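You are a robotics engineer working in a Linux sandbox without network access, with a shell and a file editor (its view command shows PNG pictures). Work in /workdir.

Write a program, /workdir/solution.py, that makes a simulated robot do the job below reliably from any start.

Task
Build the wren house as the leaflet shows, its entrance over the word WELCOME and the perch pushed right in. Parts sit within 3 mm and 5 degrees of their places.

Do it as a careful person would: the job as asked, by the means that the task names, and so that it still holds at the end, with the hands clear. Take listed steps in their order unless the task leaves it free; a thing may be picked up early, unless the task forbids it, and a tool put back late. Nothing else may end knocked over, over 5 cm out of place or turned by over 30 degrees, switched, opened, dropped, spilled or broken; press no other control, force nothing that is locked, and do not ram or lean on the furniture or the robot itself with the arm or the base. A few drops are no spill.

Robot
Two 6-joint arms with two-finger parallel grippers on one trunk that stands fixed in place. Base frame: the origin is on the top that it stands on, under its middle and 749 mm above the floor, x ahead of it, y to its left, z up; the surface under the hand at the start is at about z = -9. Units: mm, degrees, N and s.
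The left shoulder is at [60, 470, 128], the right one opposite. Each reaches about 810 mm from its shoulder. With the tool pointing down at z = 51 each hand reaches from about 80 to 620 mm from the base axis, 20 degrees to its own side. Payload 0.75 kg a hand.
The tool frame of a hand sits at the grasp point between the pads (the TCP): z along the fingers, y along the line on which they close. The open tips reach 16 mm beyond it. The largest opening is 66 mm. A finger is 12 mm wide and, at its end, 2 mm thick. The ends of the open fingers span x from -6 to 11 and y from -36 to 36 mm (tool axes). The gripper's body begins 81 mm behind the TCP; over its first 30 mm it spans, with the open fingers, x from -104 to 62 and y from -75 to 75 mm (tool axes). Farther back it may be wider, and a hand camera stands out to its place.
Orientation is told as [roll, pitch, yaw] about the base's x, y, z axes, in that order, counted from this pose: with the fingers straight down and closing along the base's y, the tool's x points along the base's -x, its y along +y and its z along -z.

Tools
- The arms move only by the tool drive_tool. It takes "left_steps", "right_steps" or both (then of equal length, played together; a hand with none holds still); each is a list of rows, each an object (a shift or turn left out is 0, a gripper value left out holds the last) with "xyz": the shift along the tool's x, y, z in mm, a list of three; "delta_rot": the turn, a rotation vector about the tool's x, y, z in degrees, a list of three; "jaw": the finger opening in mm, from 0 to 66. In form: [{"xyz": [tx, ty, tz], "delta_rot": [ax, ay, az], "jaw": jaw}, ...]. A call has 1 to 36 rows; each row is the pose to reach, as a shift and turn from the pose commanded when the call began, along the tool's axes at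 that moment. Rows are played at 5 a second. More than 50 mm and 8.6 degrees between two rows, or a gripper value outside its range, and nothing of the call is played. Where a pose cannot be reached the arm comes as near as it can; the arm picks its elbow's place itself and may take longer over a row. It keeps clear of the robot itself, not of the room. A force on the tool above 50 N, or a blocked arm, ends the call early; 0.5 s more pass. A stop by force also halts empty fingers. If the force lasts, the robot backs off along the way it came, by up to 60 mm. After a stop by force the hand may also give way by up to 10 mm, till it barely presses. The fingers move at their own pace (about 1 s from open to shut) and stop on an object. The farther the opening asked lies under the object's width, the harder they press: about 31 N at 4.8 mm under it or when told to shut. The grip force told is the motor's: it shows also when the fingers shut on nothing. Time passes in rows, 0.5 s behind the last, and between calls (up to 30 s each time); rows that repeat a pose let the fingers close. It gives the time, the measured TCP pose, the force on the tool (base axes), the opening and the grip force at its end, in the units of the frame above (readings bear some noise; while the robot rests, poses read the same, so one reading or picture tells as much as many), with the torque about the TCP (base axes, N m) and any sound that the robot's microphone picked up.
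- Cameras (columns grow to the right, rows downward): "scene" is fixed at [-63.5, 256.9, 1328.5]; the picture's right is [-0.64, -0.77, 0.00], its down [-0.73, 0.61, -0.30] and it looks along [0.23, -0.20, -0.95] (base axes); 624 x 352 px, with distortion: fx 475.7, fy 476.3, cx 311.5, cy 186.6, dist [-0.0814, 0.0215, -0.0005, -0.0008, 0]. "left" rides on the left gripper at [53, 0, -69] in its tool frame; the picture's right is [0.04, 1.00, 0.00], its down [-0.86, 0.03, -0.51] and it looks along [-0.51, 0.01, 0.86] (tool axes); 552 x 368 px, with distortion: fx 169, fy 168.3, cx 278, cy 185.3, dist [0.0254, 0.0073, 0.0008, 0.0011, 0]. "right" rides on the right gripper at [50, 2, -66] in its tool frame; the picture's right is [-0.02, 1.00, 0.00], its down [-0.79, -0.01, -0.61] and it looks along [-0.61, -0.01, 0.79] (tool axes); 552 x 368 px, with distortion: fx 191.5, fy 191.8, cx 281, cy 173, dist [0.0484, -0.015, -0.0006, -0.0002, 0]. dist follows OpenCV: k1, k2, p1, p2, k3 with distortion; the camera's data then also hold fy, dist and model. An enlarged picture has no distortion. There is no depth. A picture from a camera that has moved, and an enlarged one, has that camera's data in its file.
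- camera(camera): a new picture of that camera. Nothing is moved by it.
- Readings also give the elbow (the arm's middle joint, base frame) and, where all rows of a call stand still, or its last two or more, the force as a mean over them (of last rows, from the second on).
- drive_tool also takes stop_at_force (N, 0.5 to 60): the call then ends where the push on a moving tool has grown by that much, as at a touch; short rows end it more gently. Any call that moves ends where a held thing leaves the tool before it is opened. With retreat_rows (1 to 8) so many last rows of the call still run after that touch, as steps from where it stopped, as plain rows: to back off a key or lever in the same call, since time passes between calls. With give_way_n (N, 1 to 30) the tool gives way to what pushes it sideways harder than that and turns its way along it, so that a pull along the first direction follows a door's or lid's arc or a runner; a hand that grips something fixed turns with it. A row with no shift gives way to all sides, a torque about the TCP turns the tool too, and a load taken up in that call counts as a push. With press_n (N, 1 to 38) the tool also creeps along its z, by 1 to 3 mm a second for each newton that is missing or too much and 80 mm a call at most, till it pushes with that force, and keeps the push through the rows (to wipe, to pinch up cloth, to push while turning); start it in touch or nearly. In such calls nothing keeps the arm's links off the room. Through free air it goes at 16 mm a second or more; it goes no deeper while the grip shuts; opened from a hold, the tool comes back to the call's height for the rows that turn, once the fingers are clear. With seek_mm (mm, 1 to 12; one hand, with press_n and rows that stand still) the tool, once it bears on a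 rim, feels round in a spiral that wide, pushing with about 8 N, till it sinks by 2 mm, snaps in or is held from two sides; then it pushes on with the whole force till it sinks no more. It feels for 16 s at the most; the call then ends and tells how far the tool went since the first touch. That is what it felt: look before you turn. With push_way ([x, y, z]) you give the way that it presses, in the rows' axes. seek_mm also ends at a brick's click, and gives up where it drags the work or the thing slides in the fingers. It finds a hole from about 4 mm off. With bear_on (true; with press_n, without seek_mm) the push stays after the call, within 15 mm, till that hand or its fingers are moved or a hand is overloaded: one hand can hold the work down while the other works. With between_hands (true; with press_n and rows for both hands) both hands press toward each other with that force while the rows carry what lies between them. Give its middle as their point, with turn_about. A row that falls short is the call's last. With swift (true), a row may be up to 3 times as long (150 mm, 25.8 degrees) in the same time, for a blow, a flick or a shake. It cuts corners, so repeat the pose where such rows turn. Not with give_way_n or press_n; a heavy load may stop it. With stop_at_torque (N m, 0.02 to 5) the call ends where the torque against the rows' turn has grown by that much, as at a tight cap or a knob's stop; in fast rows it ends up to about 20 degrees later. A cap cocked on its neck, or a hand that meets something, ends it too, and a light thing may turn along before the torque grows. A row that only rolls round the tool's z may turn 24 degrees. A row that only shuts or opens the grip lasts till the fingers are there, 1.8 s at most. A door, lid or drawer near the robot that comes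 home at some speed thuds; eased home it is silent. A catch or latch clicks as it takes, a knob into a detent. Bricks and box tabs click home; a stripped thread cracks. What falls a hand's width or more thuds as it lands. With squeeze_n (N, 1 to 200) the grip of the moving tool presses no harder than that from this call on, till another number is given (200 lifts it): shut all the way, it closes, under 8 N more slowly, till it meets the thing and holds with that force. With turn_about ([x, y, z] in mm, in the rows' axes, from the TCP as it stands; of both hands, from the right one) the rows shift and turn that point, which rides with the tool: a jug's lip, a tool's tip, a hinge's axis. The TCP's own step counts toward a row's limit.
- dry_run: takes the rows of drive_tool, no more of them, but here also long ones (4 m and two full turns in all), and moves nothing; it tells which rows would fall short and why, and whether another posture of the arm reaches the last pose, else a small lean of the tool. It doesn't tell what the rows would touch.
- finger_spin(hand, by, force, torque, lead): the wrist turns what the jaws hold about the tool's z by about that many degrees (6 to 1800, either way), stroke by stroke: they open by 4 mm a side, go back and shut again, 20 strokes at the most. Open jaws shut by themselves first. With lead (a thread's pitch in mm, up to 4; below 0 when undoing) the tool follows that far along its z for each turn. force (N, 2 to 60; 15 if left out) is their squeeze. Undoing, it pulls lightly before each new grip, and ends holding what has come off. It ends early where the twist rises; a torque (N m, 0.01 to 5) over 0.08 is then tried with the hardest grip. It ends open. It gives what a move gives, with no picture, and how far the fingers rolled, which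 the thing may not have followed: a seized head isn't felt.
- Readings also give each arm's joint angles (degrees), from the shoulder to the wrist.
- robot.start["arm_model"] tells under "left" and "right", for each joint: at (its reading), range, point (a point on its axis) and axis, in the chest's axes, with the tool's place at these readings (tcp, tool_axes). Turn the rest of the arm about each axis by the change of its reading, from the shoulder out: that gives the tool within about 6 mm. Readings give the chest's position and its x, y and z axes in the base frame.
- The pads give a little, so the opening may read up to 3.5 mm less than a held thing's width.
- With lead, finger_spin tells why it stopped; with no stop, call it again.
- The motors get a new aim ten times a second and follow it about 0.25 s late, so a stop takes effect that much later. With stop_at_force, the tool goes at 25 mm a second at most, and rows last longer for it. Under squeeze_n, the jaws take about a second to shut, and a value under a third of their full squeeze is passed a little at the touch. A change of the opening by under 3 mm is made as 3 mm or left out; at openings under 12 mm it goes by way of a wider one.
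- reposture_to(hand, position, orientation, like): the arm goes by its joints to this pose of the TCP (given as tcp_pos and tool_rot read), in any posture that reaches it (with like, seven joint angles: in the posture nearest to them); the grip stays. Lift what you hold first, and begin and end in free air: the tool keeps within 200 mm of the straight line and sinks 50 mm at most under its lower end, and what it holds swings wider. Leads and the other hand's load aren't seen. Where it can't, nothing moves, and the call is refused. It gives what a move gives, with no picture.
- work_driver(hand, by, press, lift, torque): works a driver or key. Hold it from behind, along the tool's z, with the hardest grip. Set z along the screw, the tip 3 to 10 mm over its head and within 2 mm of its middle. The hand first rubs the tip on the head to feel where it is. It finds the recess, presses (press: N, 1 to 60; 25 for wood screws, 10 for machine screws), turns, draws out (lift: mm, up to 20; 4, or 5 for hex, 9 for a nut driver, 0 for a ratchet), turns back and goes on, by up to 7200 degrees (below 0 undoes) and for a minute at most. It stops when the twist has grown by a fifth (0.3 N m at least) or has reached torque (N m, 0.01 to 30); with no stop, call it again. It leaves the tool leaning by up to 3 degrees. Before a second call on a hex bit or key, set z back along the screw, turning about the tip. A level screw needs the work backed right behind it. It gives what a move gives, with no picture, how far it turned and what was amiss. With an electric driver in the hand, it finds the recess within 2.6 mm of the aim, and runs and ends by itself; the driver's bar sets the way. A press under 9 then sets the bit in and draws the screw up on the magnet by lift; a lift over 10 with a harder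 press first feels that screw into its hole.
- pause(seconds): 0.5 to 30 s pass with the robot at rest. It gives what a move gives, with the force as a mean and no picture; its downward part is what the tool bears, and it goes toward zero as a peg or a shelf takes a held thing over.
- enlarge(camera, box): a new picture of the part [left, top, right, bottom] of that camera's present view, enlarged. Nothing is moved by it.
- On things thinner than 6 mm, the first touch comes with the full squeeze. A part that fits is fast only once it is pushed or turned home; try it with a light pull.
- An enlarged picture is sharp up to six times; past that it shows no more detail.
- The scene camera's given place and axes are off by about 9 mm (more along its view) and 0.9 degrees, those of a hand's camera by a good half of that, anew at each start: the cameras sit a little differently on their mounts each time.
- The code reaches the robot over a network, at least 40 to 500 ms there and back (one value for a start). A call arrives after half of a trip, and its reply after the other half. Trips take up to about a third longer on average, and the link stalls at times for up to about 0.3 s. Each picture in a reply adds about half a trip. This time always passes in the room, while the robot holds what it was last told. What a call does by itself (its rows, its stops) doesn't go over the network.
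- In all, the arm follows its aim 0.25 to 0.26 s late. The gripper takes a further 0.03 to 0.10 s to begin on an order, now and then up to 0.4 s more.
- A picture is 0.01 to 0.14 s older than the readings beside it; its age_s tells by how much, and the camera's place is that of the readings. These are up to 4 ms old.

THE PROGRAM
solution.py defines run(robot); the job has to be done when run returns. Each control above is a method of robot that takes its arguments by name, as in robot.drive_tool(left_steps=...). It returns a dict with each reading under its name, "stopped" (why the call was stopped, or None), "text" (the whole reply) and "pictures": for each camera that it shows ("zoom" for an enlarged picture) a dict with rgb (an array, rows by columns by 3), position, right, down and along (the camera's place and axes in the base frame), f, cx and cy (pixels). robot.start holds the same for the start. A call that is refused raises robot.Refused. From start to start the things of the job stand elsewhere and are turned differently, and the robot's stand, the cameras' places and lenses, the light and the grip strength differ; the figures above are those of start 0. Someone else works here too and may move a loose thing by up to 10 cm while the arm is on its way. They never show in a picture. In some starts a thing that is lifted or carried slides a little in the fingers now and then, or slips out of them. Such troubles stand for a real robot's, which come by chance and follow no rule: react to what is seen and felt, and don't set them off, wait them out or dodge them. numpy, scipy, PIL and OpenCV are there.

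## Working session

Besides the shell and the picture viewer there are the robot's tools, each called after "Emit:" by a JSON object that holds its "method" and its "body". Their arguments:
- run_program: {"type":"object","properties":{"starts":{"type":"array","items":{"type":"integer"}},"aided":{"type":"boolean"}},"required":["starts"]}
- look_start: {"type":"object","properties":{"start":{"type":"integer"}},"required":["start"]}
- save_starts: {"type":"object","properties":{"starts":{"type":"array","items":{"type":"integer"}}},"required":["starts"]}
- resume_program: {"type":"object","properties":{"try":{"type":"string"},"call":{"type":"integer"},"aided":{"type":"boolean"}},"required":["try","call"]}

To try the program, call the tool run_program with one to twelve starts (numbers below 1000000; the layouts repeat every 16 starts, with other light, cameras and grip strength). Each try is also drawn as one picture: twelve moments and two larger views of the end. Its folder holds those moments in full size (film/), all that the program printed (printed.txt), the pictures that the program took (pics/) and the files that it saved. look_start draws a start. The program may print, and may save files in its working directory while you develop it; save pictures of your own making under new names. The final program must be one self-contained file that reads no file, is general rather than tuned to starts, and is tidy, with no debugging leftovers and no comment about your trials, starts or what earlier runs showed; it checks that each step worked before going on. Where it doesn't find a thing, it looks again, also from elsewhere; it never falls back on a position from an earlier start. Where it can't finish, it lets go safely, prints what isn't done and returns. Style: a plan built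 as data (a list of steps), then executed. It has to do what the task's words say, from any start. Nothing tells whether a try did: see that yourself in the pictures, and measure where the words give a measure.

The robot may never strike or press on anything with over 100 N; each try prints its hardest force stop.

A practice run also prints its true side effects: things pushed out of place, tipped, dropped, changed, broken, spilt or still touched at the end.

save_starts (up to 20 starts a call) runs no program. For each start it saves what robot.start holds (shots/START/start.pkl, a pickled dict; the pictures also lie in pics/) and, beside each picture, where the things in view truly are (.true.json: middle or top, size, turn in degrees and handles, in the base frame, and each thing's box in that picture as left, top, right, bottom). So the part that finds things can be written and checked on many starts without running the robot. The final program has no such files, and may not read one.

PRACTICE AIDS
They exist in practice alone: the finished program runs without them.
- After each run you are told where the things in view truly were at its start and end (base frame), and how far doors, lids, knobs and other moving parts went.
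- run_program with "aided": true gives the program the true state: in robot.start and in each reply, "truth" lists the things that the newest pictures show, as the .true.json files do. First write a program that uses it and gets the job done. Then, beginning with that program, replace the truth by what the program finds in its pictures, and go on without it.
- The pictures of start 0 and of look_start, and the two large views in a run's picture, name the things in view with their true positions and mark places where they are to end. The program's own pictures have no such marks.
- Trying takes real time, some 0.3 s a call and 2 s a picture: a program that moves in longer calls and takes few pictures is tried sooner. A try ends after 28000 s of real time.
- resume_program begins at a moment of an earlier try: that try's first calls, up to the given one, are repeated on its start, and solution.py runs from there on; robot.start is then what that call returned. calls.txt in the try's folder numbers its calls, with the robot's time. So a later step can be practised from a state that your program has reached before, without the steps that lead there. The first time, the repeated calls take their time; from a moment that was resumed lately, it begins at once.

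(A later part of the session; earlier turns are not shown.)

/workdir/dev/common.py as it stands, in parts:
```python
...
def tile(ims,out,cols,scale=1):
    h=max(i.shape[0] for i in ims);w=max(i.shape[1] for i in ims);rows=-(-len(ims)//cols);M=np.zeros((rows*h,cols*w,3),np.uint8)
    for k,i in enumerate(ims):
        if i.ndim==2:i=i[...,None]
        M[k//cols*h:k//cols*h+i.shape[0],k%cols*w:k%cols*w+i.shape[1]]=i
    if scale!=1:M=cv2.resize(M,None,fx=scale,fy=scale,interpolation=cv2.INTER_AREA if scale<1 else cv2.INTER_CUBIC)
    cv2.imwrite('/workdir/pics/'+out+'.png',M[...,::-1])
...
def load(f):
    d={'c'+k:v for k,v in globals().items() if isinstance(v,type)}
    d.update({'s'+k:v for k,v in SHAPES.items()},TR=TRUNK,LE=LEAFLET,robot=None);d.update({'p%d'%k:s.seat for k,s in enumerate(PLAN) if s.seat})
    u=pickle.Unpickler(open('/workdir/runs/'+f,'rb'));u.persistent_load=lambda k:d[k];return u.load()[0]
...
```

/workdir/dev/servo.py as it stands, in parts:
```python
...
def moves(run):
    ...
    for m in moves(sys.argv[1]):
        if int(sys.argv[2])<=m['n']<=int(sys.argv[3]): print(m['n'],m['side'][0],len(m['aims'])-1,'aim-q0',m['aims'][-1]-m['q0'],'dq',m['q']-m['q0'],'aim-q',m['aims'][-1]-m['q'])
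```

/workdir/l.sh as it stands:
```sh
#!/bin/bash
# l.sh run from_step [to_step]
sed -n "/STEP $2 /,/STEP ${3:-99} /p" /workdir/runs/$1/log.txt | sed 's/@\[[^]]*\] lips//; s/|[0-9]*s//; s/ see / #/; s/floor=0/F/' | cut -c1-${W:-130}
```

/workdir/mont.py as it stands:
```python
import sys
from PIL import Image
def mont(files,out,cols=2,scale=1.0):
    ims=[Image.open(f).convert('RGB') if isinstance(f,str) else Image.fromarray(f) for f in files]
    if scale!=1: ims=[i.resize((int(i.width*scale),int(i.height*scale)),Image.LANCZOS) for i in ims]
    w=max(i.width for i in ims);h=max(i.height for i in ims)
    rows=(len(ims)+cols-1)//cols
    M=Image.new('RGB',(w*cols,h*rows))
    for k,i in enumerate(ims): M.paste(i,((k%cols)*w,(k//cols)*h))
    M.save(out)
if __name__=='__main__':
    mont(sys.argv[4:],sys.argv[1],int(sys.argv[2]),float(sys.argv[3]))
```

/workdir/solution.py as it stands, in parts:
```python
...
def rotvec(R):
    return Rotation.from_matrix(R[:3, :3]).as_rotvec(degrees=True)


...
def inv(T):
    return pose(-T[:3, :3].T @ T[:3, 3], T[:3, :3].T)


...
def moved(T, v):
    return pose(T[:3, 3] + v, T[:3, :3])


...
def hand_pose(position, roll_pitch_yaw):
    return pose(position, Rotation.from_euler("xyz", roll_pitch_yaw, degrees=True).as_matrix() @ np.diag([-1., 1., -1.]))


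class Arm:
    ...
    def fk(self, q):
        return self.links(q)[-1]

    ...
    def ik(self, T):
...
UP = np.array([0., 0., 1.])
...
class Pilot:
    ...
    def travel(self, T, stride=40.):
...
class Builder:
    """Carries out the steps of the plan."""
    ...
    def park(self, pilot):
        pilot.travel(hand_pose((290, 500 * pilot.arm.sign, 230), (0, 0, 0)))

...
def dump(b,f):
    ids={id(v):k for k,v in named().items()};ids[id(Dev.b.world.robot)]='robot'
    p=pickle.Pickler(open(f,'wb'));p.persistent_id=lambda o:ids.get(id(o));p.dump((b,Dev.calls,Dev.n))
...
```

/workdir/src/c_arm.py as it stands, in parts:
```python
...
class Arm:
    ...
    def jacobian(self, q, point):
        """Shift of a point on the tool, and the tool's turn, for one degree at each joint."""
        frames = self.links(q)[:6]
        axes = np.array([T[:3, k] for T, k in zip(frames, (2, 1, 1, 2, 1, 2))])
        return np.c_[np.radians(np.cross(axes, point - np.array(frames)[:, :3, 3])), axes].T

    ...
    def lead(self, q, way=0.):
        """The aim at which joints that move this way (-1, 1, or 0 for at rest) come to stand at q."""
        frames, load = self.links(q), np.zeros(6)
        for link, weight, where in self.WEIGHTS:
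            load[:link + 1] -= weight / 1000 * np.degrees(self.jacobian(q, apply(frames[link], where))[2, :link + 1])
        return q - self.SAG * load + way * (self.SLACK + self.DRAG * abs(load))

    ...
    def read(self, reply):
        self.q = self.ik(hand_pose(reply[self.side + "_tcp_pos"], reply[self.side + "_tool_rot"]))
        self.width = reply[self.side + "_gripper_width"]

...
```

```bash
cd /workdir; grep STEP runs/016_start11/log.txt | cut -c1-90; ./l.sh 016_start11 8; echo; ./l.sh 016_start1 5 8; echo; ./l.sh 016_start4 8
```

```text
0|0s STEP 0 find the parts real 0 cpu 0
59|79s STEP 1 lay the floor within reach of both hands real 114 cpu 30
94|155s STEP 2 plain gable onto the back pegs real 163 cpu 32
141|213s STEP 3 entrance gable onto the pegs over WELCOME real 226 cpu 35
194|275s STEP 4 first lower side board real 305 cpu 39
240|339s STEP 5 second lower side board real 373 cpu 46
326|441s STEP 6 first upper side board real 493 cpu 54
373|505s STEP 7 second upper side board real 575 cpu 60
438|598s STEP 8 ridge beam real 714 cpu 67
509|685s STEP 9 first lower roof slat real 845 cpu 77
555|744s STEP 10 second lower roof slat real 920 cpu 82
438 STEP 8 ridge beam real 714 cpu 67
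438 grasp right 1.0 jaw 34 tip [ 0.  0. 16.] z [ 0.  0. -1.] q [ 69.  35.  52.   0.  90. -19.]
441 #76 beam=0.97 @[223. -220.3 4.1 95.3]
445 #77 beam=0.97 @[223. -219.9 3.8 95.3]
449 #78 beam=0.89 @[223.2 -219.2 3.6 95.3]
453 grip 13.0
458 #79 F.86 beam=0.94  [-2.7 0.6 39.3] [-2.7 0.7 39.8] ang [0.2 -0.2 0. ] d[1.2 0.4 -1.2 -0.6 0.5 0.1]
461 #80 F.87 beam=0.94  [-0.6 0. 19. ] [-0.6 0.2 17.8] ang [-0.1 0.6 0.1] d[1.3 0.4 -1.4 -0.5 0.5 0.1]
465 #81 F.88 beam=0.92  [0.4 -0.4 13.4] [0.4 -0.7 13.1] ang [0.1 0.1 -0.2] d[1.2 0.4 -1.3 -0.4 0.5 0.1]
471 #82 F.88 beam=0.94  [0.1 -0.5 11.9] [-0.3 -0.1 3. ] ang [-0.5 4.5 0.3] d[1.6 0.3 -1.6 0.4 4.3 0.1]
475 #83 F.86 beam=0.93  [-2.6 -0.5 13.2] [-2.7 -0.3 8.9] ang [-0.3 2.2 0.1] d[1.6 0.3 -1.7 0.4 7.1 -0.1]
479 #84 F.81 beam=0.95  [-1.5 -0.5 10. ] [-1.5 -0.2 11.2] ang [-0.3 -0.6 0.1] d[1.7 0.4 -1.9 0.4 7.2 -0. ]
479 enter False
482 #85 F.88 beam=0.94  [-0.3 -0.8 20.9] [-0.3 -0.6 20.9] ang [-0.1 -0. 0.1] d[1.8 0.4 -2. 0.4 7.3 0. ]
485 #86 F.88 beam=0.94  [-0.4 -0.8 21.3] [-0.4 -0.6 21.3] ang [-0.1 -0. 0.1] d[1.8 0.4 -2. 0.4 7.4 0. ]
489 #87 F.85 beam=0.93  [-0.7 -0.5 14.2] [-0.7 -0.5 13.8] ang [0. 0.2 0. ] d[1.7 0.4 -1.9 0.4 7.3 0. ]
496 #88 F.84 beam=0.95  [-0.1 -0.3 10.4] [-0.1 -0.5 10.8] ang [0. -0.2 -0.1] d[1.7 0.4 -1.8 0.4 7.1 0. ]
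501 #89 F.86 beam=0.95  [-0.2 -0.2 2.4] [-0.2 -0.3 1.4] ang [0.4 0.5 -0. ] d[1.7 0.4 -1.9 0.3 7. 0.1]
504 #90 F.87 beam=0.96  [-0.5 0.1 0. ] [-0.5 -0. 0.2] ang [-0.1 -0.1 -0.1] d[1.6 0.5 -1.8 0.3 6.9 0. ]
509 #91 F.86 beam=0.96  [-0.5 0.2 0.1] [-0.5 -0.2 -0.3] ang [-0.6 0.2 -0.2] d[-0.6 -0.1 -0.1 -0.6 0.2 -0.2]
509 STEP 9 first lower roof slat real 845 cpu 77
509 grasp right 5.3 jaw 60 tip [0. 0. 3.] z [ 0.   0.3 -0.9] q [ 49.  43.  55.  40.  87. 144.]
514 #92 slat=0.97 @[408.8 -347.2 11.2 93.4]
518 #93 slat=0.97 @[408.9 -347.2 11.2 93.4]
522 #94 slat=0.97 @[409.2 -347.4 11.2 93.4]
527 grip 38.9
532 #95 F.88 slat=0.93  [1.3 -0.1 33.3] [0.9 -0.1 33.2] ang [-0. -0.2 0.2] d[-0.2 0.4 0. 0.1 -0.1 -0.1]
535 #96 F.84 slat=0.94  [0.2 0.1 20.6] [-0. 0.1 20.6] ang [-0. -0.3 0.1] d[-0. 0.4 0. -0. -0.2 -0.2]
539 #97 F.84 slat=0.95  [0.2 1. 15.9] [-0.5 1. 15.8] ang [-0. -0.4 0.4] d[0. 0.4 -0. -0.2 -0.2 -0.2]
547 #98 F.84 slat=0.95  [0.7 -1.1 4.9] [0.8 -1.1 4.6] ang [-0.1 0.1 -0.1] d[0.2 0.4 -0.1 -0.1 -0.1 -0.2]
550 #99 F.72 slat=0.94  [-0.3 -0.9 0.2] [-0.1 -0.9 0.5] ang [0.1 -0.1 -0.1] d[0.3 0.4 -0. -0.1 -0.1 -0.2]
555 #100 F.81 slat=0.97  [0.9 -0.7 -0.1] [0.9 -0.7 0. ] ang [0. -0.2 0. ] d[0.9 -0.7 -0. 0. -0.2 0. ]
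555 STEP 10 second lower roof slat real 920 cpu 82
555 grasp right 8.3 jaw 52 tip [0. 0. 3.] z [ 0.  -0.5 -0.9] q [  88.   12.  110.  -54.   33. -151.]
559 #101 slat=0.97 @[412.1 -152.6 11.3 95.7]
562 #102 slat=0.97 @[412.1 -152.5 11.3 95.7]
564 #103 slat=0.96 @[412. -152.4 11.3 95.7]
566 grip 38.9
568 TROUBLE the right hand finds no free way

244 STEP 5 second lower side board real 417 cpu 47
244 grasp left 3.7 jaw 30 tip [ 9.1  0.  28.5] z [ 0.2  0.  -1. ] q [-75.  34.  74.   3.  83.  12.]
247 #37 board=0.95 @[257.4 344.1 3.4 90.4]
250 #38 board=0.95 @[257.5 344.1 3.5 90.4]
255 #39 board=0.95 @[257.6 344. 3.5 90.4]
257 grip 9.0
263 #40 F.83 board=0.78  [0.4 -0.7 116.5] [0.4 0.2 116.8] ang [0. -0.2 0.5] d[-0.2 0.3 0.2 0.1 0. -0.4]
266 #41 F.86 board=0.77  [0.1 0.2 105. ] [0.1 0.2 105.3] ang [0. -0.2 -0. ] d[-0.2 0.3 0.4 0.1 -0.1 -0.4]
269 #42 F.88 board=0.80  [1. 0.5 98.8] [1. 0.4 99.2] ang [0. -0.2 -0. ] d[-0.2 0.3 0.4 0.1 -0. -0.4]
281 #43 F.84 board=0.86  [-1.3 1. 93.5] [-1.4 0.4 89.6] ang [0.3 2.2 -0.3] d[-0.3 0.2 -0.1 0. -2.8 -0.1]
297 #44 F.76 board=0.65  [-4.4 0.1 85.3] [-4.9 -1.2 75.4] ang [-1.1 5.4 -0.6] d[-1.6 0.2 0.4 -1. -7.5 -0.2]
300 #45 F.74 board=0.88  [-1.7 -0.7 23.4] [-3.8 -0.4 2.5] ang [-0.1 11.6 0.2] d[-1.7 0.3 0. -0.8 -19.4 -0.4]
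304 #46 F.77 board=0.87  [0.2 -1. 16.8] [0.1 0.1 12.4] ang [-0.4 2.4 0.6] d[-1.6 0.2 -0.3 -0.3 -21.2 0.5]
308 #47 F.77 board=0.87  [1.2 -0.8 17. ] [1.2 -0.1 14.2] ang [-0.7 1.6 0.4] d[-1.2 0.1 -1.1 0. -21.5 1.6]
310 TROUBLE a place is out of the left hand's reach
310 grasp left 5.6 jaw 22 tip [18.3  0.  28.5] z [ 0.  0. -1.] q [-75.  34.  73.   1.  74.  13.]
313 #48 board=0.96 @[319.5 214.6 3.5 90.4]
317 #49 board=0.96 @[319.3 214.9 3.6 90.4]
320 #50 board=0.96 @[319.5 214.9 3.6 90.4]
322 grip 9.0
329 #51 F.78 board=0.84  [-0.8 -0.6 116.7] [-0.8 -0. 116.6] ang [0.2 0.1 0.3] d[-1.5 0.2 1.5 0.2 -0.2 -0.3]
332 #52 F.80 board=0.79  [0.9 0.2 104.3] [0.9 0.3 105. ] ang [-0. -0.4 0. ] d[-1.5 0.3 1.4 0.1 -0.2 -0.3]
335 #53 F.83 board=0.83  [1.1 0.2 98.6] [1.1 0.3 99.2] ang [0. -0.3 0.1] d[-1.5 0.2 1.5 0.1 -0.2 -0.3]
342 #54 F.80 board=0.87  [-0.9 0.9 88.2] [-0.9 1.1 89. ] ang [0.6 -0.4 0.1] d[-1.4 0.2 1.3 0.3 -0.4 -0.3]
357 #55 F.75 board=0.83  [-0.4 -0.3 81.1] [-0.4 -0.2 83.5] ang [-0. -1.3 0.1] d[-1.3 0.2 1.2 0.2 -0.3 -0.3]
360 #56 F.70 board=0.43  [-1.4 -1.1 32.5] [-1.4 -2. 33.8] ang [-0.3 -0.7 -0.5] d[-1.4 0.5 -0.3 0.5 2.7 0.1]
364 #57 F.75 board=0.49  [-6.2 -1.1 26.7] [-6.3 -0.6 21.4] ang [-1.2 3. 0.3] d[-1.4 -0.1 -0.3 -0.2 2. -0.3]
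368 #58 F.76 board=0.47  [-9. 0.5 26.4] [-9.3 1.3 19. ] ang [0.8 4.1 0.4] d[-1.1 -0.7 0.1 1.3 0.1 -0.7]
373 #59 F.80 board=0.56  [0.2 -1. -1.7] [0.2 -0.1 -0.7] ang [1. -0.6 0.5] d[0.2 -0.6 -1.2 1. -0.6 0.5]
373 STEP 6 first upper side board real 720 cpu 61
373 grasp left 1.0 jaw 30 tip [ 0.   0.  28.5] z [ 0.  0. -1.] q [-74.  29.  72.   1.  79.  13.]
376 #60 board=0.96 @[343.4 260.1 3.6 97.2]
379 #61 board=0.95 @[343.3 260. 3.6 97.2]
383 #62 board=0.94 @[343.4 260. 3.6 97.2]
385 grip 9.0
391 #63 F.79 board=0.82  [0.1 -1. 74.4] [0.1 -0.8 74.4] ang [-0.1 0. 0.1] d[-0.2 0.3 0.5 0. -0.3 -0.3]
394 #64 F.75 board=0.81  [0.4 -0.1 64.3] [0.4 -0. 64.6] ang [-0. -0.1 0. ] d[-0.2 0.2 0.5 0.1 -0.3 -0.3]
397 #65 F.75 board=0.79  [0.2 -0.1 59. ] [0.2 -0. 59.2] ang [-0. -0.1 0. ] d[-0.2 0.2 0.4 0.1 -0.3 -0.3]
412 #66 F.74 board=0.82  [2.5 2.2 47.8] [2.4 2.3 52.6] ang [0.8 -2.6 0. ] d[-0.1 0.2 0.2 0.2 0.5 -0.4]
422 #67 F.76 board=0.82  [1.3 -0.2 47.4] [1.2 0.6 53.2] ang [-1.5 -3.2 0.4] d[0. 0.2 0.2 0.3 1.2 -0.7]
431 #68 F.74 board=0.85  [0.2 0.2 40.4] [0. -0.4 45.6] ang [-1.6 -2.9 -0.4] d[0. 0.1 -0.2 0.6 0.4 -0.4]
435 #69 F.75 board=0.89  [-0. -0. 44.3] [-0. -0.2 43.8] ang [-0.2 0.3 -0.1] d[-0.1 0.1 -0.1 0.6 0.3 -0.4]
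438 #70 F.78 board=0.43  [-4.3 0.2 29.5] [-4.5 0. 23.2] ang [0.3 3.5 -0.1] d[1.6 -0.2 -1. 1.7 0.2 -0.6]
442 #71 F.75 board=0.39  [-7. 0.5 18.5] [-7.1 0.4 14.7] ang [-0.8 2.1 -0. ] d[1.9 -0.7 -0.7 1.7 0.5 -0.7]
446 #72 F.75 board=0.35  [-8.4 1. 14.9] [-8.6 0.5 9.7] ang [-0.6 2.9 -0.2] d[1.9 -1.1 0.3 1.7 0.4 -0.7]
451 #73 F.76 board=0.49  [-1.1 -0.3 0.6] [-1.1 -0.5 -0.1] ang [0.1 0.4 -0.1] d[-1.1 -0.4 0.3 0.1 0.4 -0.1]
451 STEP 7 second upper side board real 897 cpu 68
451 TROUBLE no hand can take the board to its place
451 TROUBLE no hand can take the board to its place
451 TROUBLE no hand can take the board to its place

450 STEP 8 ridge beam real 680 cpu 66
450 grasp right 1.0 jaw 33 tip [ 0.  0. 15.] z [ 0.  0. -1.] q [ 70.  36.  53.  -2.  90. -25.]
453 #71 beam=0.97 @[223.3 -221.7 0.5 85.8]
456 #72 beam=0.97 @[223.3 -221.4 0.3 85.8]
458 #73 beam=0.96 @[223.4 -221.1 0.2 85.8]
460 grip 12.0
465 #74 F.67 beam=0.95  [-2.5 0. 38.5] [-2.5 0.9 39.3] ang [-0.4 -0.4 0.5] d[0.9 0. -1. 0.1 0.2 -0.2]
468 #75 F.64 beam=0.94  [0.7 0.3 16.8] [0.7 0.2 16.5] ang [-0.1 0.2 -0. ] d[0.5 -0. -0.4 0.3 0.3 -0.2]
472 #76 F.65 beam=0.94  [0.2 0.3 14. ] [0.2 0.7 14.8] ang [0.1 -0.4 0.2] d[0.4 -0.1 -0.3 0.3 0.2 -0.3]
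478 #77 F.64 beam=0.95  [1.3 -0.5 5.6] [1.2 -0.4 10.8] ang [-0.3 -2.8 0. ] d[0.5 -0.1 -0.7 0.6 -2.8 -0.5]
482 #78 F.64 beam=0.94  [3.6 -0.5 5.6] [3.5 -0.4 11.2] ang [-0.4 -3. 0.1] d[0.2 -0.1 -0.8 0.7 -5.3 -0.5]
486 #79 F.65 beam=0.93  [2.8 -0.5 5.6] [2.7 -0.5 11.2] ang [-0.4 -3.1 -0. ] d[0.1 -0.1 -1.2 0.7 -7.8 -0.4]
486 enter False
489 #80 F.68 beam=0.92  [-0.3 -0.7 21.1] [-0.3 -0.7 20.4] ang [0.1 0.4 0. ] d[0. -0.1 -1. 0.6 -7.8 -0.4]
492 #81 F.68 beam=0.93  [-0.8 -0.6 19. ] [-0.8 -0.7 18.7] ang [-0.1 0.2 -0.1] d[0. -0.2 -0.9 0.7 -7.8 -0.4]
497 #82 F.68 beam=0.92  [0.2 0.8 13.7] [0.1 0.8 14.2] ang [0.2 -0.3 0. ] d[-0. -0.1 -0.9 0.7 -7.7 -0.4]
511 #83 F.67 beam=0.94  [0.3 -0.2 26.7] [0.3 -0.3 28.6] ang [-0.3 -1. -0.1] d[-0. -0.1 -0.9 0.6 -7.7 -0.5]
525 #84 F.72 beam=0.94  [-0.8 0.2 43.1] [-0.9 0.2 46.6] ang [-0.6 -1.9 0. ] d[-0. -0.1 -0.9 0.5 -7.8 -0.5]
529 #85 F.85 beam=0.90  [2.7 -0.5 6.4] [2.2 -0.4 16.4] ang [-0.1 -5.4 0. ] d[-0.9 -0.2 0.7 1.2 -14.4 -0.8]
529 TROUBLE a place is out of the right hand's reach
```

```bash
cd /workdir/dev && python3 - <<'E'
s=open('servo.py').read()
s=s[:s.index("        if int(sys.argv[2])")]+"""        if int(sys.argv[2])<=m['n']<=int(sys.argv[3]): print(m['n'],len(m['aims'])-1,'ask',*(100*(m['aims'][-1]-m['arm'].lead(m['q0']))).round().astype(int),'| dq',*(100*(m['q']-m['q0'])).round().astype(int))
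"""
open('servo.py','w').write(s)
E
python3 servo.py 016_start1 270 279; python3 servo.py 016_start1 398 410; python3 servo.py 016_start4 473 476;python3 servo.py 016_start4 498 504
```

```text
270 2 ask -5 8 -14 -21 -24 -3 | dq 0 2 -6 0 3 0
271 2 ask 0 0 0 -40 -44 0 | dq -1 3 -4 -27 -25 -6
272 2 ask 0 0 0 23 32 0 | dq 0 -2 -5 17 34 4
273 2 ask 0 0 0 -20 -37 0 | dq -2 -1 7 -23 -21 3
274 2 ask 0 0 0 33 0 0 | dq 5 1 -1 14 -24 -3
275 2 ask 0 0 0 -17 43 0 | dq 0 1 -1 2 9 1
276 2 ask 0 0 0 -25 47 0 | dq -2 0 -3 -20 7 -6
277 2 ask 0 0 0 32 50 0 | dq 1 5 -7 12 9 4
278 2 ask 0 175 0 0 0 0 | dq 0 57 11 10 -19 -1
279 2 ask 0 151 0 0 0 0 | dq -1 29 2 -4 -10 7
398 2 ask 1 9 -15 -34 19 -2 | dq 1 1 -1 0 0 1
399 2 ask 0 0 0 -56 0 0 | dq -1 2 -3 0 1 -1
400 2 ask 0 0 0 -75 20 0 | dq 0 -4 9 -63 -10 1
401 2 ask 0 0 0 56 36 0 | dq 1 1 -7 60 43 1
402 2 ask 0 0 0 -32 -46 0 | dq 1 -1 6 -22 -10 1
403 2 ask 0 0 0 0 -63 0 | dq 2 12 -19 1 -33 -8
404 2 ask 0 0 0 -17 42 0 | dq 0 -2 4 0 -1 0
405 2 ask 0 0 0 -22 68 0 | dq -2 -7 11 -1 79 -2
406 2 ask 0 0 0 0 -81 0 | dq 3 1 -10 -2 -42 3
407 2 ask 0 0 0 -16 -53 0 | dq 0 -1 -3 -2 -47 0
408 2 ask 0 0 0 0 52 0 | dq -2 3 -3 17 27 -2
409 2 ask 0 0 0 -27 37 0 | dq -2 -7 12 -10 39 -2
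410 2 ask 0 196 0 0 0 0 | dq -4 110 6 -9 19 6
473 2 ask -3 -5 4 -22 0 38 | dq 1 -5 9 -5 6 21
474 2 ask 0 0 0 -31 -26 0 | dq 3 9 -33 -19 16 12
475 2 ask 0 187 0 0 0 0 | dq -3 73 -18 2 -10 -2
476 2 ask 0 138 0 0 0 0 | dq -2 25 -15 5 3 -2
498 2 ask -1 1 -7 -35 -7 -3 | dq -4 5 -38 -23 34 -3
499 2 ask 0 0 0 23 -55 0 | dq 6 0 -30 -6 -5 3
500 2 ask 0 0 0 0 33 0 | dq -6 -17 25 1 36 -6
501 2 ask 0 0 0 28 -59 0 | dq 3 2 -70 -3 2 8
502 2 ask 0 0 0 41 28 0 | dq -2 2 -3 22 -1 -5
503 2 ask 0 0 0 -21 41 0 | dq -1 -2 -6 2 53 -1
504 2 ask 0 0 0 -30 -54 0 | dq 4 -12 -20 -8 -48 1
```

```bash
cd /workdir && cat src/*.py > solution.py && cat >> solution.py <<'E'

def run(robot):
    import pickle
    b=Builder(robot);p=b.right;a=p.arm;L=[]
    b.park(b.left);p.travel(hand_pose((250,15,190),(0,0,90)))
    def go(tag,aims):
        back=inv(a.fk(a.aim));rows=[dict(xyz=T[:3,3].tolist(),delta_rot=rotvec(T).tolist()) for T in (back@a.fk(q) for q in aims)]
        r=robot.drive_tool(right_steps=rows);a.read(r);a.aim=aims[-1];L.append((tag,a.aim,a.q,np.array(r['right_joint angles'])[[0,1,3,4,5,6]]))
    e=np.eye(6);home=a.aim
    for j,s in((4,.12),(2,.15),(1,.25),(3,.1)):
        go('rest',[a.lead(a.q)]*2)
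        for d in [1]*9+[-1]*14+[1]*5: go(f'st{j}',[a.aim+e[j]*s*d])
    go('rest',[a.lead(a.q)]*2)
    for d in (1,0,0,-1,0,-1,0,1,0,1,0,-2,0,2,0,-1): go('j4',[a.aim+e[4]*d*.7])
    go('rest',[a.lead(a.q)]*2)
    for d in (1,-2,2,-2,2,-2,1): go('slow4',[a.aim+e[4]*d*.7*(k+1)/10 for k in range(10)])
    for rep in range(8):
        T=a.fk(home);go('up',[a.ik(moved(T,UP*k*5)) for k in range(1,7)]);go('down',[a.ik(moved(T,UP*z)) for z in (25,20,15,11,8,6,4,2,1,0)])
    pickle.dump(L,open('L.pkl','wb'))
E
```

```text
(no output)
```

Emit:
{"method": "run_program", "body": {"starts": [4], "aided": true}}

```text
start 4: the program ran to its end; ended at 170 s after 161 calls; force stops 0; side effects: none; picture: runs/017_start4/film.png
truly, at the start (base frame, mm): wren house floor middle [405.0, 13.0, 7.0], turned -97.0 degrees; entrance gable middle [428.0, 275.0, 57.0], turned 83.0 degrees; plain gable middle [489.0, 268.0, 57.0], turned -97.0 degrees; side board middle [370.0, 342.0, 18.0], turned 83.0 degrees; side board middle [391.0, 270.0, 18.0], turned 93.0 degrees; side board middle [314.0, 349.0, 18.0], turned -97.0 degrees; side board middle [300.0, 230.0, 18.0], turned -97.0 degrees; roof slat middle [390.0, -182.0, 11.0], turned 85.0 degrees; roof slat middle [397.0, -238.0, 11.0], turned 83.0 degrees; roof slat middle [389.0, -298.0, 11.0], turned 83.0 degrees; roof slat middle [366.0, -364.0, 11.0], turned 75.0 degrees; ridge beam middle [228.0, -222.0, 19.0], turned 86.0 degrees; chimney pot middle [268.0, -261.0, 16.0], turned -17.0 degrees; perch middle [237.0, -335.0, 5.0], turned -97.0 degrees; roof rack middle [333.0, -260.0, -1.0], turned -97.0 degrees; wall rack middle [396.0, 279.0, 1.0], turned -97.0 degrees
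truly, at the end (base frame, mm): wren house floor middle [405.0, 13.0, 7.0], turned -97.0 degrees; entrance gable middle [428.0, 275.0, 57.0], turned 83.0 degrees; plain gable middle [489.0, 268.0, 57.0], turned -97.0 degrees; side board middle [370.0, 342.0, 18.0], turned 83.0 degrees; side board middle [391.0, 270.0, 18.0], turned 93.0 degrees; side board middle [314.0, 349.0, 18.0], turned -97.0 degrees; side board middle [300.0, 230.0, 18.0], turned -97.0 degrees; roof slat middle [390.0, -182.0, 11.0], turned 85.0 degrees; roof slat middle [397.0, -238.0, 11.0], turned 83.0 degrees; roof slat middle [389.0, -298.0, 11.0], turned 83.0 degrees; roof slat middle [366.0, -364.0, 11.0], turned 75.0 degrees; ridge beam middle [228.0, -222.0, 19.0], turned 86.0 degrees; chimney pot middle [268.0, -261.0, 16.0], turned -17.0 degrees; perch middle [237.0, -335.0, 5.0], turned -97.0 degrees; wall rack middle [396.0, 279.0, 1.0], turned -97.0 degrees; roof rack middle [333.0, -260.0, -1.0], turned -97.0 degrees
```

```bash
cd /workdir/dev && cat > t.py <<'E'
from common import *
L=pickle.load(open(sorted(glob.glob('/workdir/runs/*/L.pkl'))[-1],'rb'))
A=np.array([l[1] for l in L]);Q=np.array([l[2] for l in L]);J=np.array([l[3] for l in L]);J*=np.sign((J*Q).sum(0))
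n=len(L)-16;im=np.full((1000,1500,3),255,np.uint8);y0=[50,250,490,690,850,970]
for j in range(6):
    s=[100,50,80,100,100,100][j];z=Q[0,j]
    for X,c in((A,(0,0,0)),(Q,(255,0,0)),(J,(0,160,255))):
        P=np.c_[np.arange(n)*10+10,y0[j]-(X[:n,j]-z)*s].astype(np.int32);cv2.polylines(im,[P],False,c,1,cv2.LINE_AA)
        if X is Q:
            for p in P: cv2.circle(im,tuple(p),2,c,-1)
tile([im],'a',1);print((Q-A)[-15::2])
E
python3 t.py
```

```text
[[ 0.02  2.18 -0.2  -0.24  0.5  -0.24]
 [ 0.01  2.44 -0.71 -0.24  0.75 -0.24]
 [ 0.    2.3  -0.55 -0.2   0.62 -0.24]
 [-0.    2.5  -0.82 -0.24  0.8  -0.26]
 [ 0.01  2.46 -0.59 -0.24  0.61 -0.25]
 [-0.    2.48 -0.72 -0.24  0.72 -0.26]
 [ 0.01  2.37 -0.41 -0.24  0.52 -0.24]
 [ 0.01  2.26 -0.34 -0.24  0.55 -0.25]]
```

View /workdir/pics/a.png

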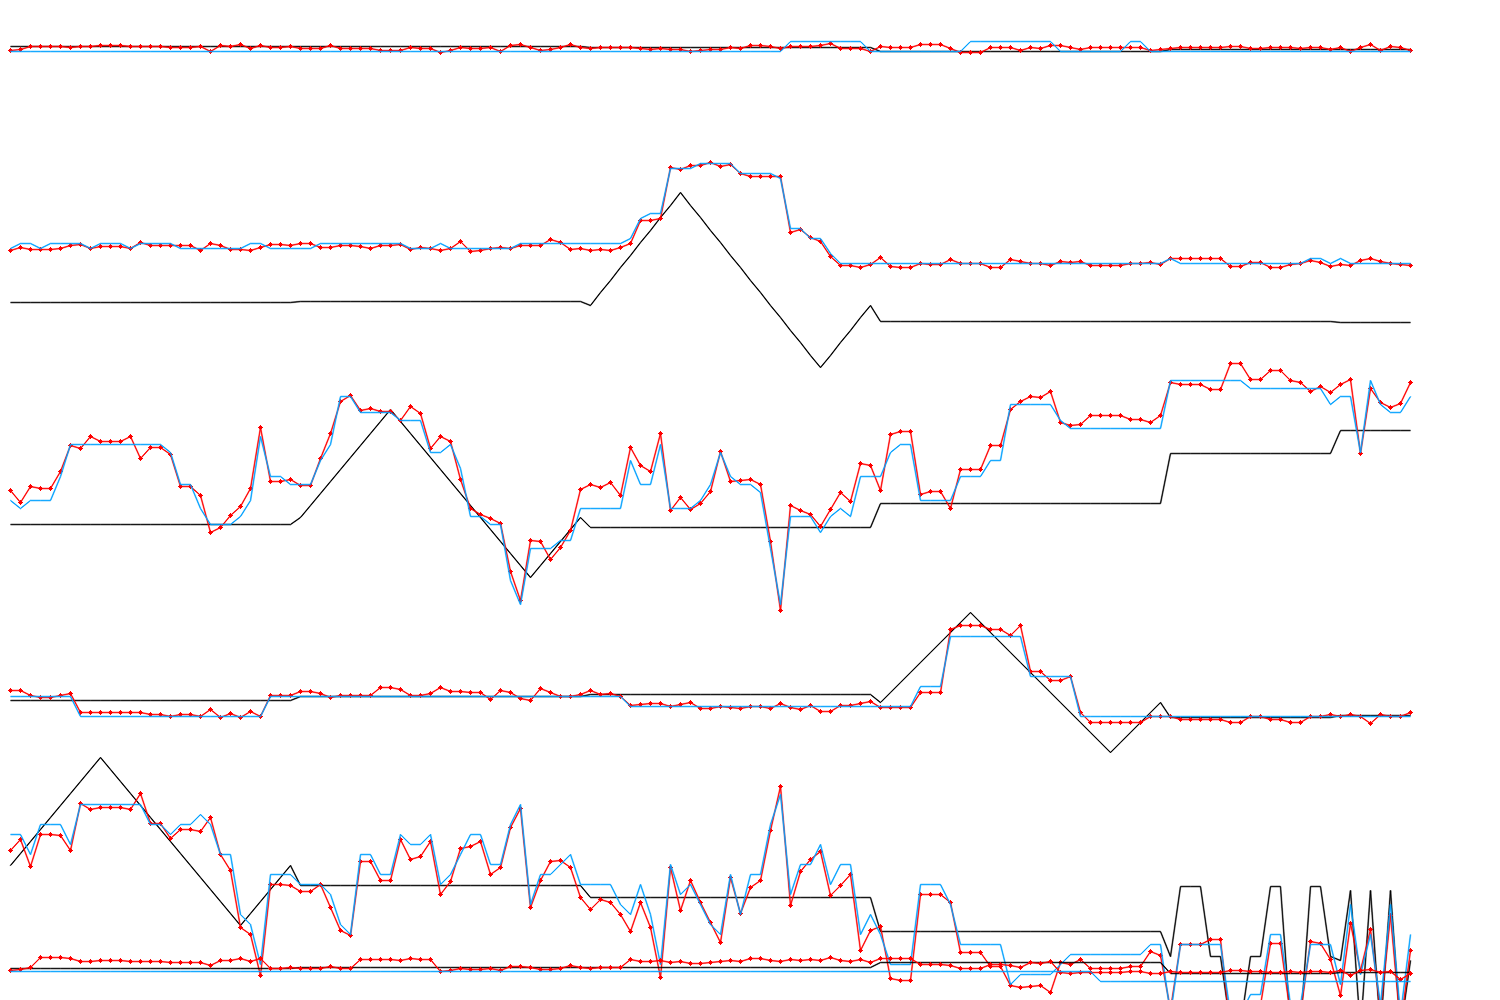

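```bash
cd /workdir/dev && cat > t.py <<'E'
from servo import *
np.set_printoptions(formatter={'float':lambda x:f'{x:5.2f}'})
for m in moves('016_start4'):
    if 493<=m['n']<=523:
        a=m['arm'];J=a.jacobian(m['q'],a.fk(m['q'])[:3,3]);tau=-(np.degrees(J[:3]).T@m['F']/1000+J[3:].T@m['M']);i=[1,2,4]
        print(m['n'],'daim',(m['aims'][-1]-m['aims'][0])[i],'e',(m['aims'][-1]-m['q'])[i],'dq',(m['q']-m['q0'])[i],'tau',tau[i],round(m['dt'],1))
print(m['q'])
L=pickle.load(open(sorted(glob.glob('/workdir/runs/*/L.pkl'))[-1],'rb'));print(L[0][2])
E
python3 t.py
```

```text
493 daim [-0.66  2.41 -1.74] e [-2.49  0.38 -0.38] dq [-0.23  1.73 -1.40] tau [ 1.80  5.25  5.42] 2.3
494 daim [-0.00  0.00 -0.00] e [-2.49  0.38 -0.38] dq [ 0.00  0.00  0.00] tau [ 1.57  5.11  5.43] 1.0
495 daim [-0.33  0.38 -0.24] e [-2.11 -0.23  0.00] dq [-0.71  0.99 -0.63] tau [ 1.23  4.79  5.15] 1.0
498 daim [ 0.92 -0.31 -0.04] e [-1.25 -0.15 -0.37] dq [ 0.05 -0.38  0.34] tau [-2.57 -3.77 -2.95] 1.8
499 daim [ 0.04 -0.30 -0.14] e [-1.21 -0.16 -0.46] dq [ 0.00 -0.30 -0.05] tau [-1.80 -2.71 -2.22] 1.0
500 daim [ 0.00 -0.30  0.82] e [-1.04 -0.71 -0.00] dq [-0.17  0.25  0.36] tau [-2.31 -3.25 -2.44] 1.0
501 daim [-0.17  0.25 -0.55] e [-1.23  0.24 -0.58] dq [ 0.02 -0.70  0.02] tau [ 0.17 -0.72 -1.14] 0.9
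502 daim [ 0.02 -0.70  0.89] e [-1.23 -0.43  0.32] dq [ 0.02 -0.03 -0.01] tau [ 0.36  1.22  1.42] 1.0
503 daim [ 0.02 -0.03  0.12] e [-1.18 -0.40 -0.09] dq [-0.02 -0.06  0.53] tau [-2.92 -3.77 -2.74] 1.0
504 daim [-0.02 -0.06 -0.42] e [-1.09 -0.26 -0.03] dq [-0.12 -0.20 -0.48] tau [ 0.85  1.50  1.26] 1.0
505 daim [-0.12 -0.20  0.51] e [-1.32 -0.62  0.52] dq [ 0.12  0.16 -0.04] tau [ 0.09  1.38  1.82] 1.0
506 daim [ 0.11  0.16  0.18] e [-1.26 -0.10  0.01] dq [ 0.06 -0.36  0.70] tau [-0.72 -0.46 -0.02] 1.0
507 daim [ 0.06 -0.36 -0.40] e [-1.20  0.49 -0.68] dq [-0.01 -0.95  0.28] tau [-0.09 -0.41 -0.54] 1.0
508 daim [-0.01 -0.95  1.06] e [-1.03 -0.70  0.08] dq [-0.18  0.24  0.29] tau [-3.12 -3.50 -2.30] 1.0
509 daim [-0.18  0.24 -0.54] e [-1.32 -0.23 -0.22] dq [ 0.12 -0.23 -0.24] tau [ 0.43  1.24  1.24] 1.0
512 daim [ 0.17 -0.37  0.64] e [-1.13 -0.11 -0.40] dq [-0.02 -0.49  0.82] tau [-2.62 -3.86 -3.18] 1.8
513 daim [-0.07 -0.35 -0.12] e [-1.31  0.49 -0.74] dq [ 0.11 -0.95  0.22] tau [-2.34 -3.51 -3.03] 1.0
514 daim [ 0.11 -0.95  1.05] e [-1.03 -0.42  0.03] dq [-0.17 -0.03  0.28] tau [-1.20 -1.65 -1.32] 1.0
515 daim [-0.17 -0.03 -0.35] e [-1.42  0.53 -0.86] dq [ 0.22 -0.98  0.54] tau [-2.50 -3.50 -2.91] 1.1
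516 daim [ 0.22 -0.98  0.89] e [-0.87 -0.68  0.03] dq [-0.34  0.22 -0.00] tau [-2.41 -3.56 -3.04] 1.0
517 daim [-0.33  0.22 -0.36] e [-1.36 -0.83  0.19] dq [ 0.17  0.38 -0.52] tau [ 1.31  3.56  3.83] 1.0
518 daim [ 0.16  0.38  0.11] e [-1.14 -0.88  0.18] dq [-0.06  0.42  0.13] tau [-2.24 -2.45 -1.59] 1.0
519 daim [-0.06  0.42 -0.67] e [-1.41 -0.05 -0.24] dq [ 0.21 -0.40 -0.26] tau [ 0.94  1.76  1.61] 0.9
520 daim [ 0.21 -0.40  0.66] e [-1.20  0.11 -0.38] dq [-0.01 -0.57  0.80] tau [ 1.98  2.61  2.06] 1.0
521 daim [-0.00 -0.57  0.02] e [-1.00 -0.32 -0.14] dq [-0.20 -0.13 -0.21] tau [ 0.46  0.75  0.63] 1.0
522 daim [-0.20 -0.13  0.47] e [-1.16 -0.09 -0.41] dq [-0.04 -0.36  0.73] tau [-1.70 -2.10 -1.57] 1.0
523 daim [-0.04 -0.36 -0.13] e [-1.20 -0.11 -0.43] dq [-0.00 -0.34 -0.11] tau [-1.30 -1.59 -1.32] 1.0
[70.59 50.43 25.38 -4.07 112.11 -24.11]
[68.62 36.27 41.33 -0.54 101.55 -21.59]
```

```bash
cd /workdir && ls && wc -l src/*.py dev/*.py && cat build.sh l.sh v.sh
```

```text
ba2.pkl
build.sh
cal27.pkl
calfit.py
calfit2.py
camposes.py
dev
fitshape.py
gf.py
gv.py
kin.py
l.sh
lay.py
lib0.py
mont.py
old
pics
pshapes.py
runs
shots
solution.py
src
start0
v.sh
   177 src/a_geom.py
    94 src/b_parts.py
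   126 src/c_arm.py
    86 src/d_vision.py
   357 src/e_world.py
   261 src/f_survey.py
   141 src/g_plan.py
   397 src/h_job.py
    47 dev/common.py
    15 dev/ed.py
    78 dev/hook.py
    22 dev/servo.py
    14 dev/smoke.py
    16 dev/survey0.py
     8 dev/t.py
    15 dev/t_bevel.py
    12 dev/t_cal.py
    23 dev/t_col.py
    18 dev/t_det.py
    22 dev/t_fit.py
    16 dev/t_plan.py
    23 dev/t_servo.py
    16 dev/t_servo2.py
    13 dev/t_servo3.py
    14 dev/t_servo4.py
    13 dev/t_servo5.py
  2024 total
#!/bin/bash
# usage: build.sh [last_step] [run_dir step]   |  build.sh final
cd /workdir
if [ "$1" = final ]; then cat src/*.py > solution.py; exit; fi
R=None; [ -n "$2" ] && R="('$2',$3)" && grep "STEP $3 \|END" runs/$2/log.txt | head -1
{ cat src/*.py; echo "LAST=${1:-99};RESUME=$R"; cat dev/hook.py; } > solution.py
python3 -c "import ast;ast.parse(open('solution.py').read())"
#!/bin/bash
# l.sh run from_step [to_step]
sed -n "/STEP $2 /,/STEP ${3:-99} /p" /workdir/runs/$1/log.txt | sed 's/@\[[^]]*\] lips//; s/|[0-9]*s//; s/ see / #/; s/floor=0/F/' | cut -c1-${W:-130}
#!/bin/bash
# v.sh run cols scale n...
r=$1;c=$2;s=$3;shift 3;python3 /workdir/mont.py /workdir/pics/a.png $c $s $(for n in "$@";do printf "/workdir/runs/$r/v%03d.jpg " $n;done)
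```

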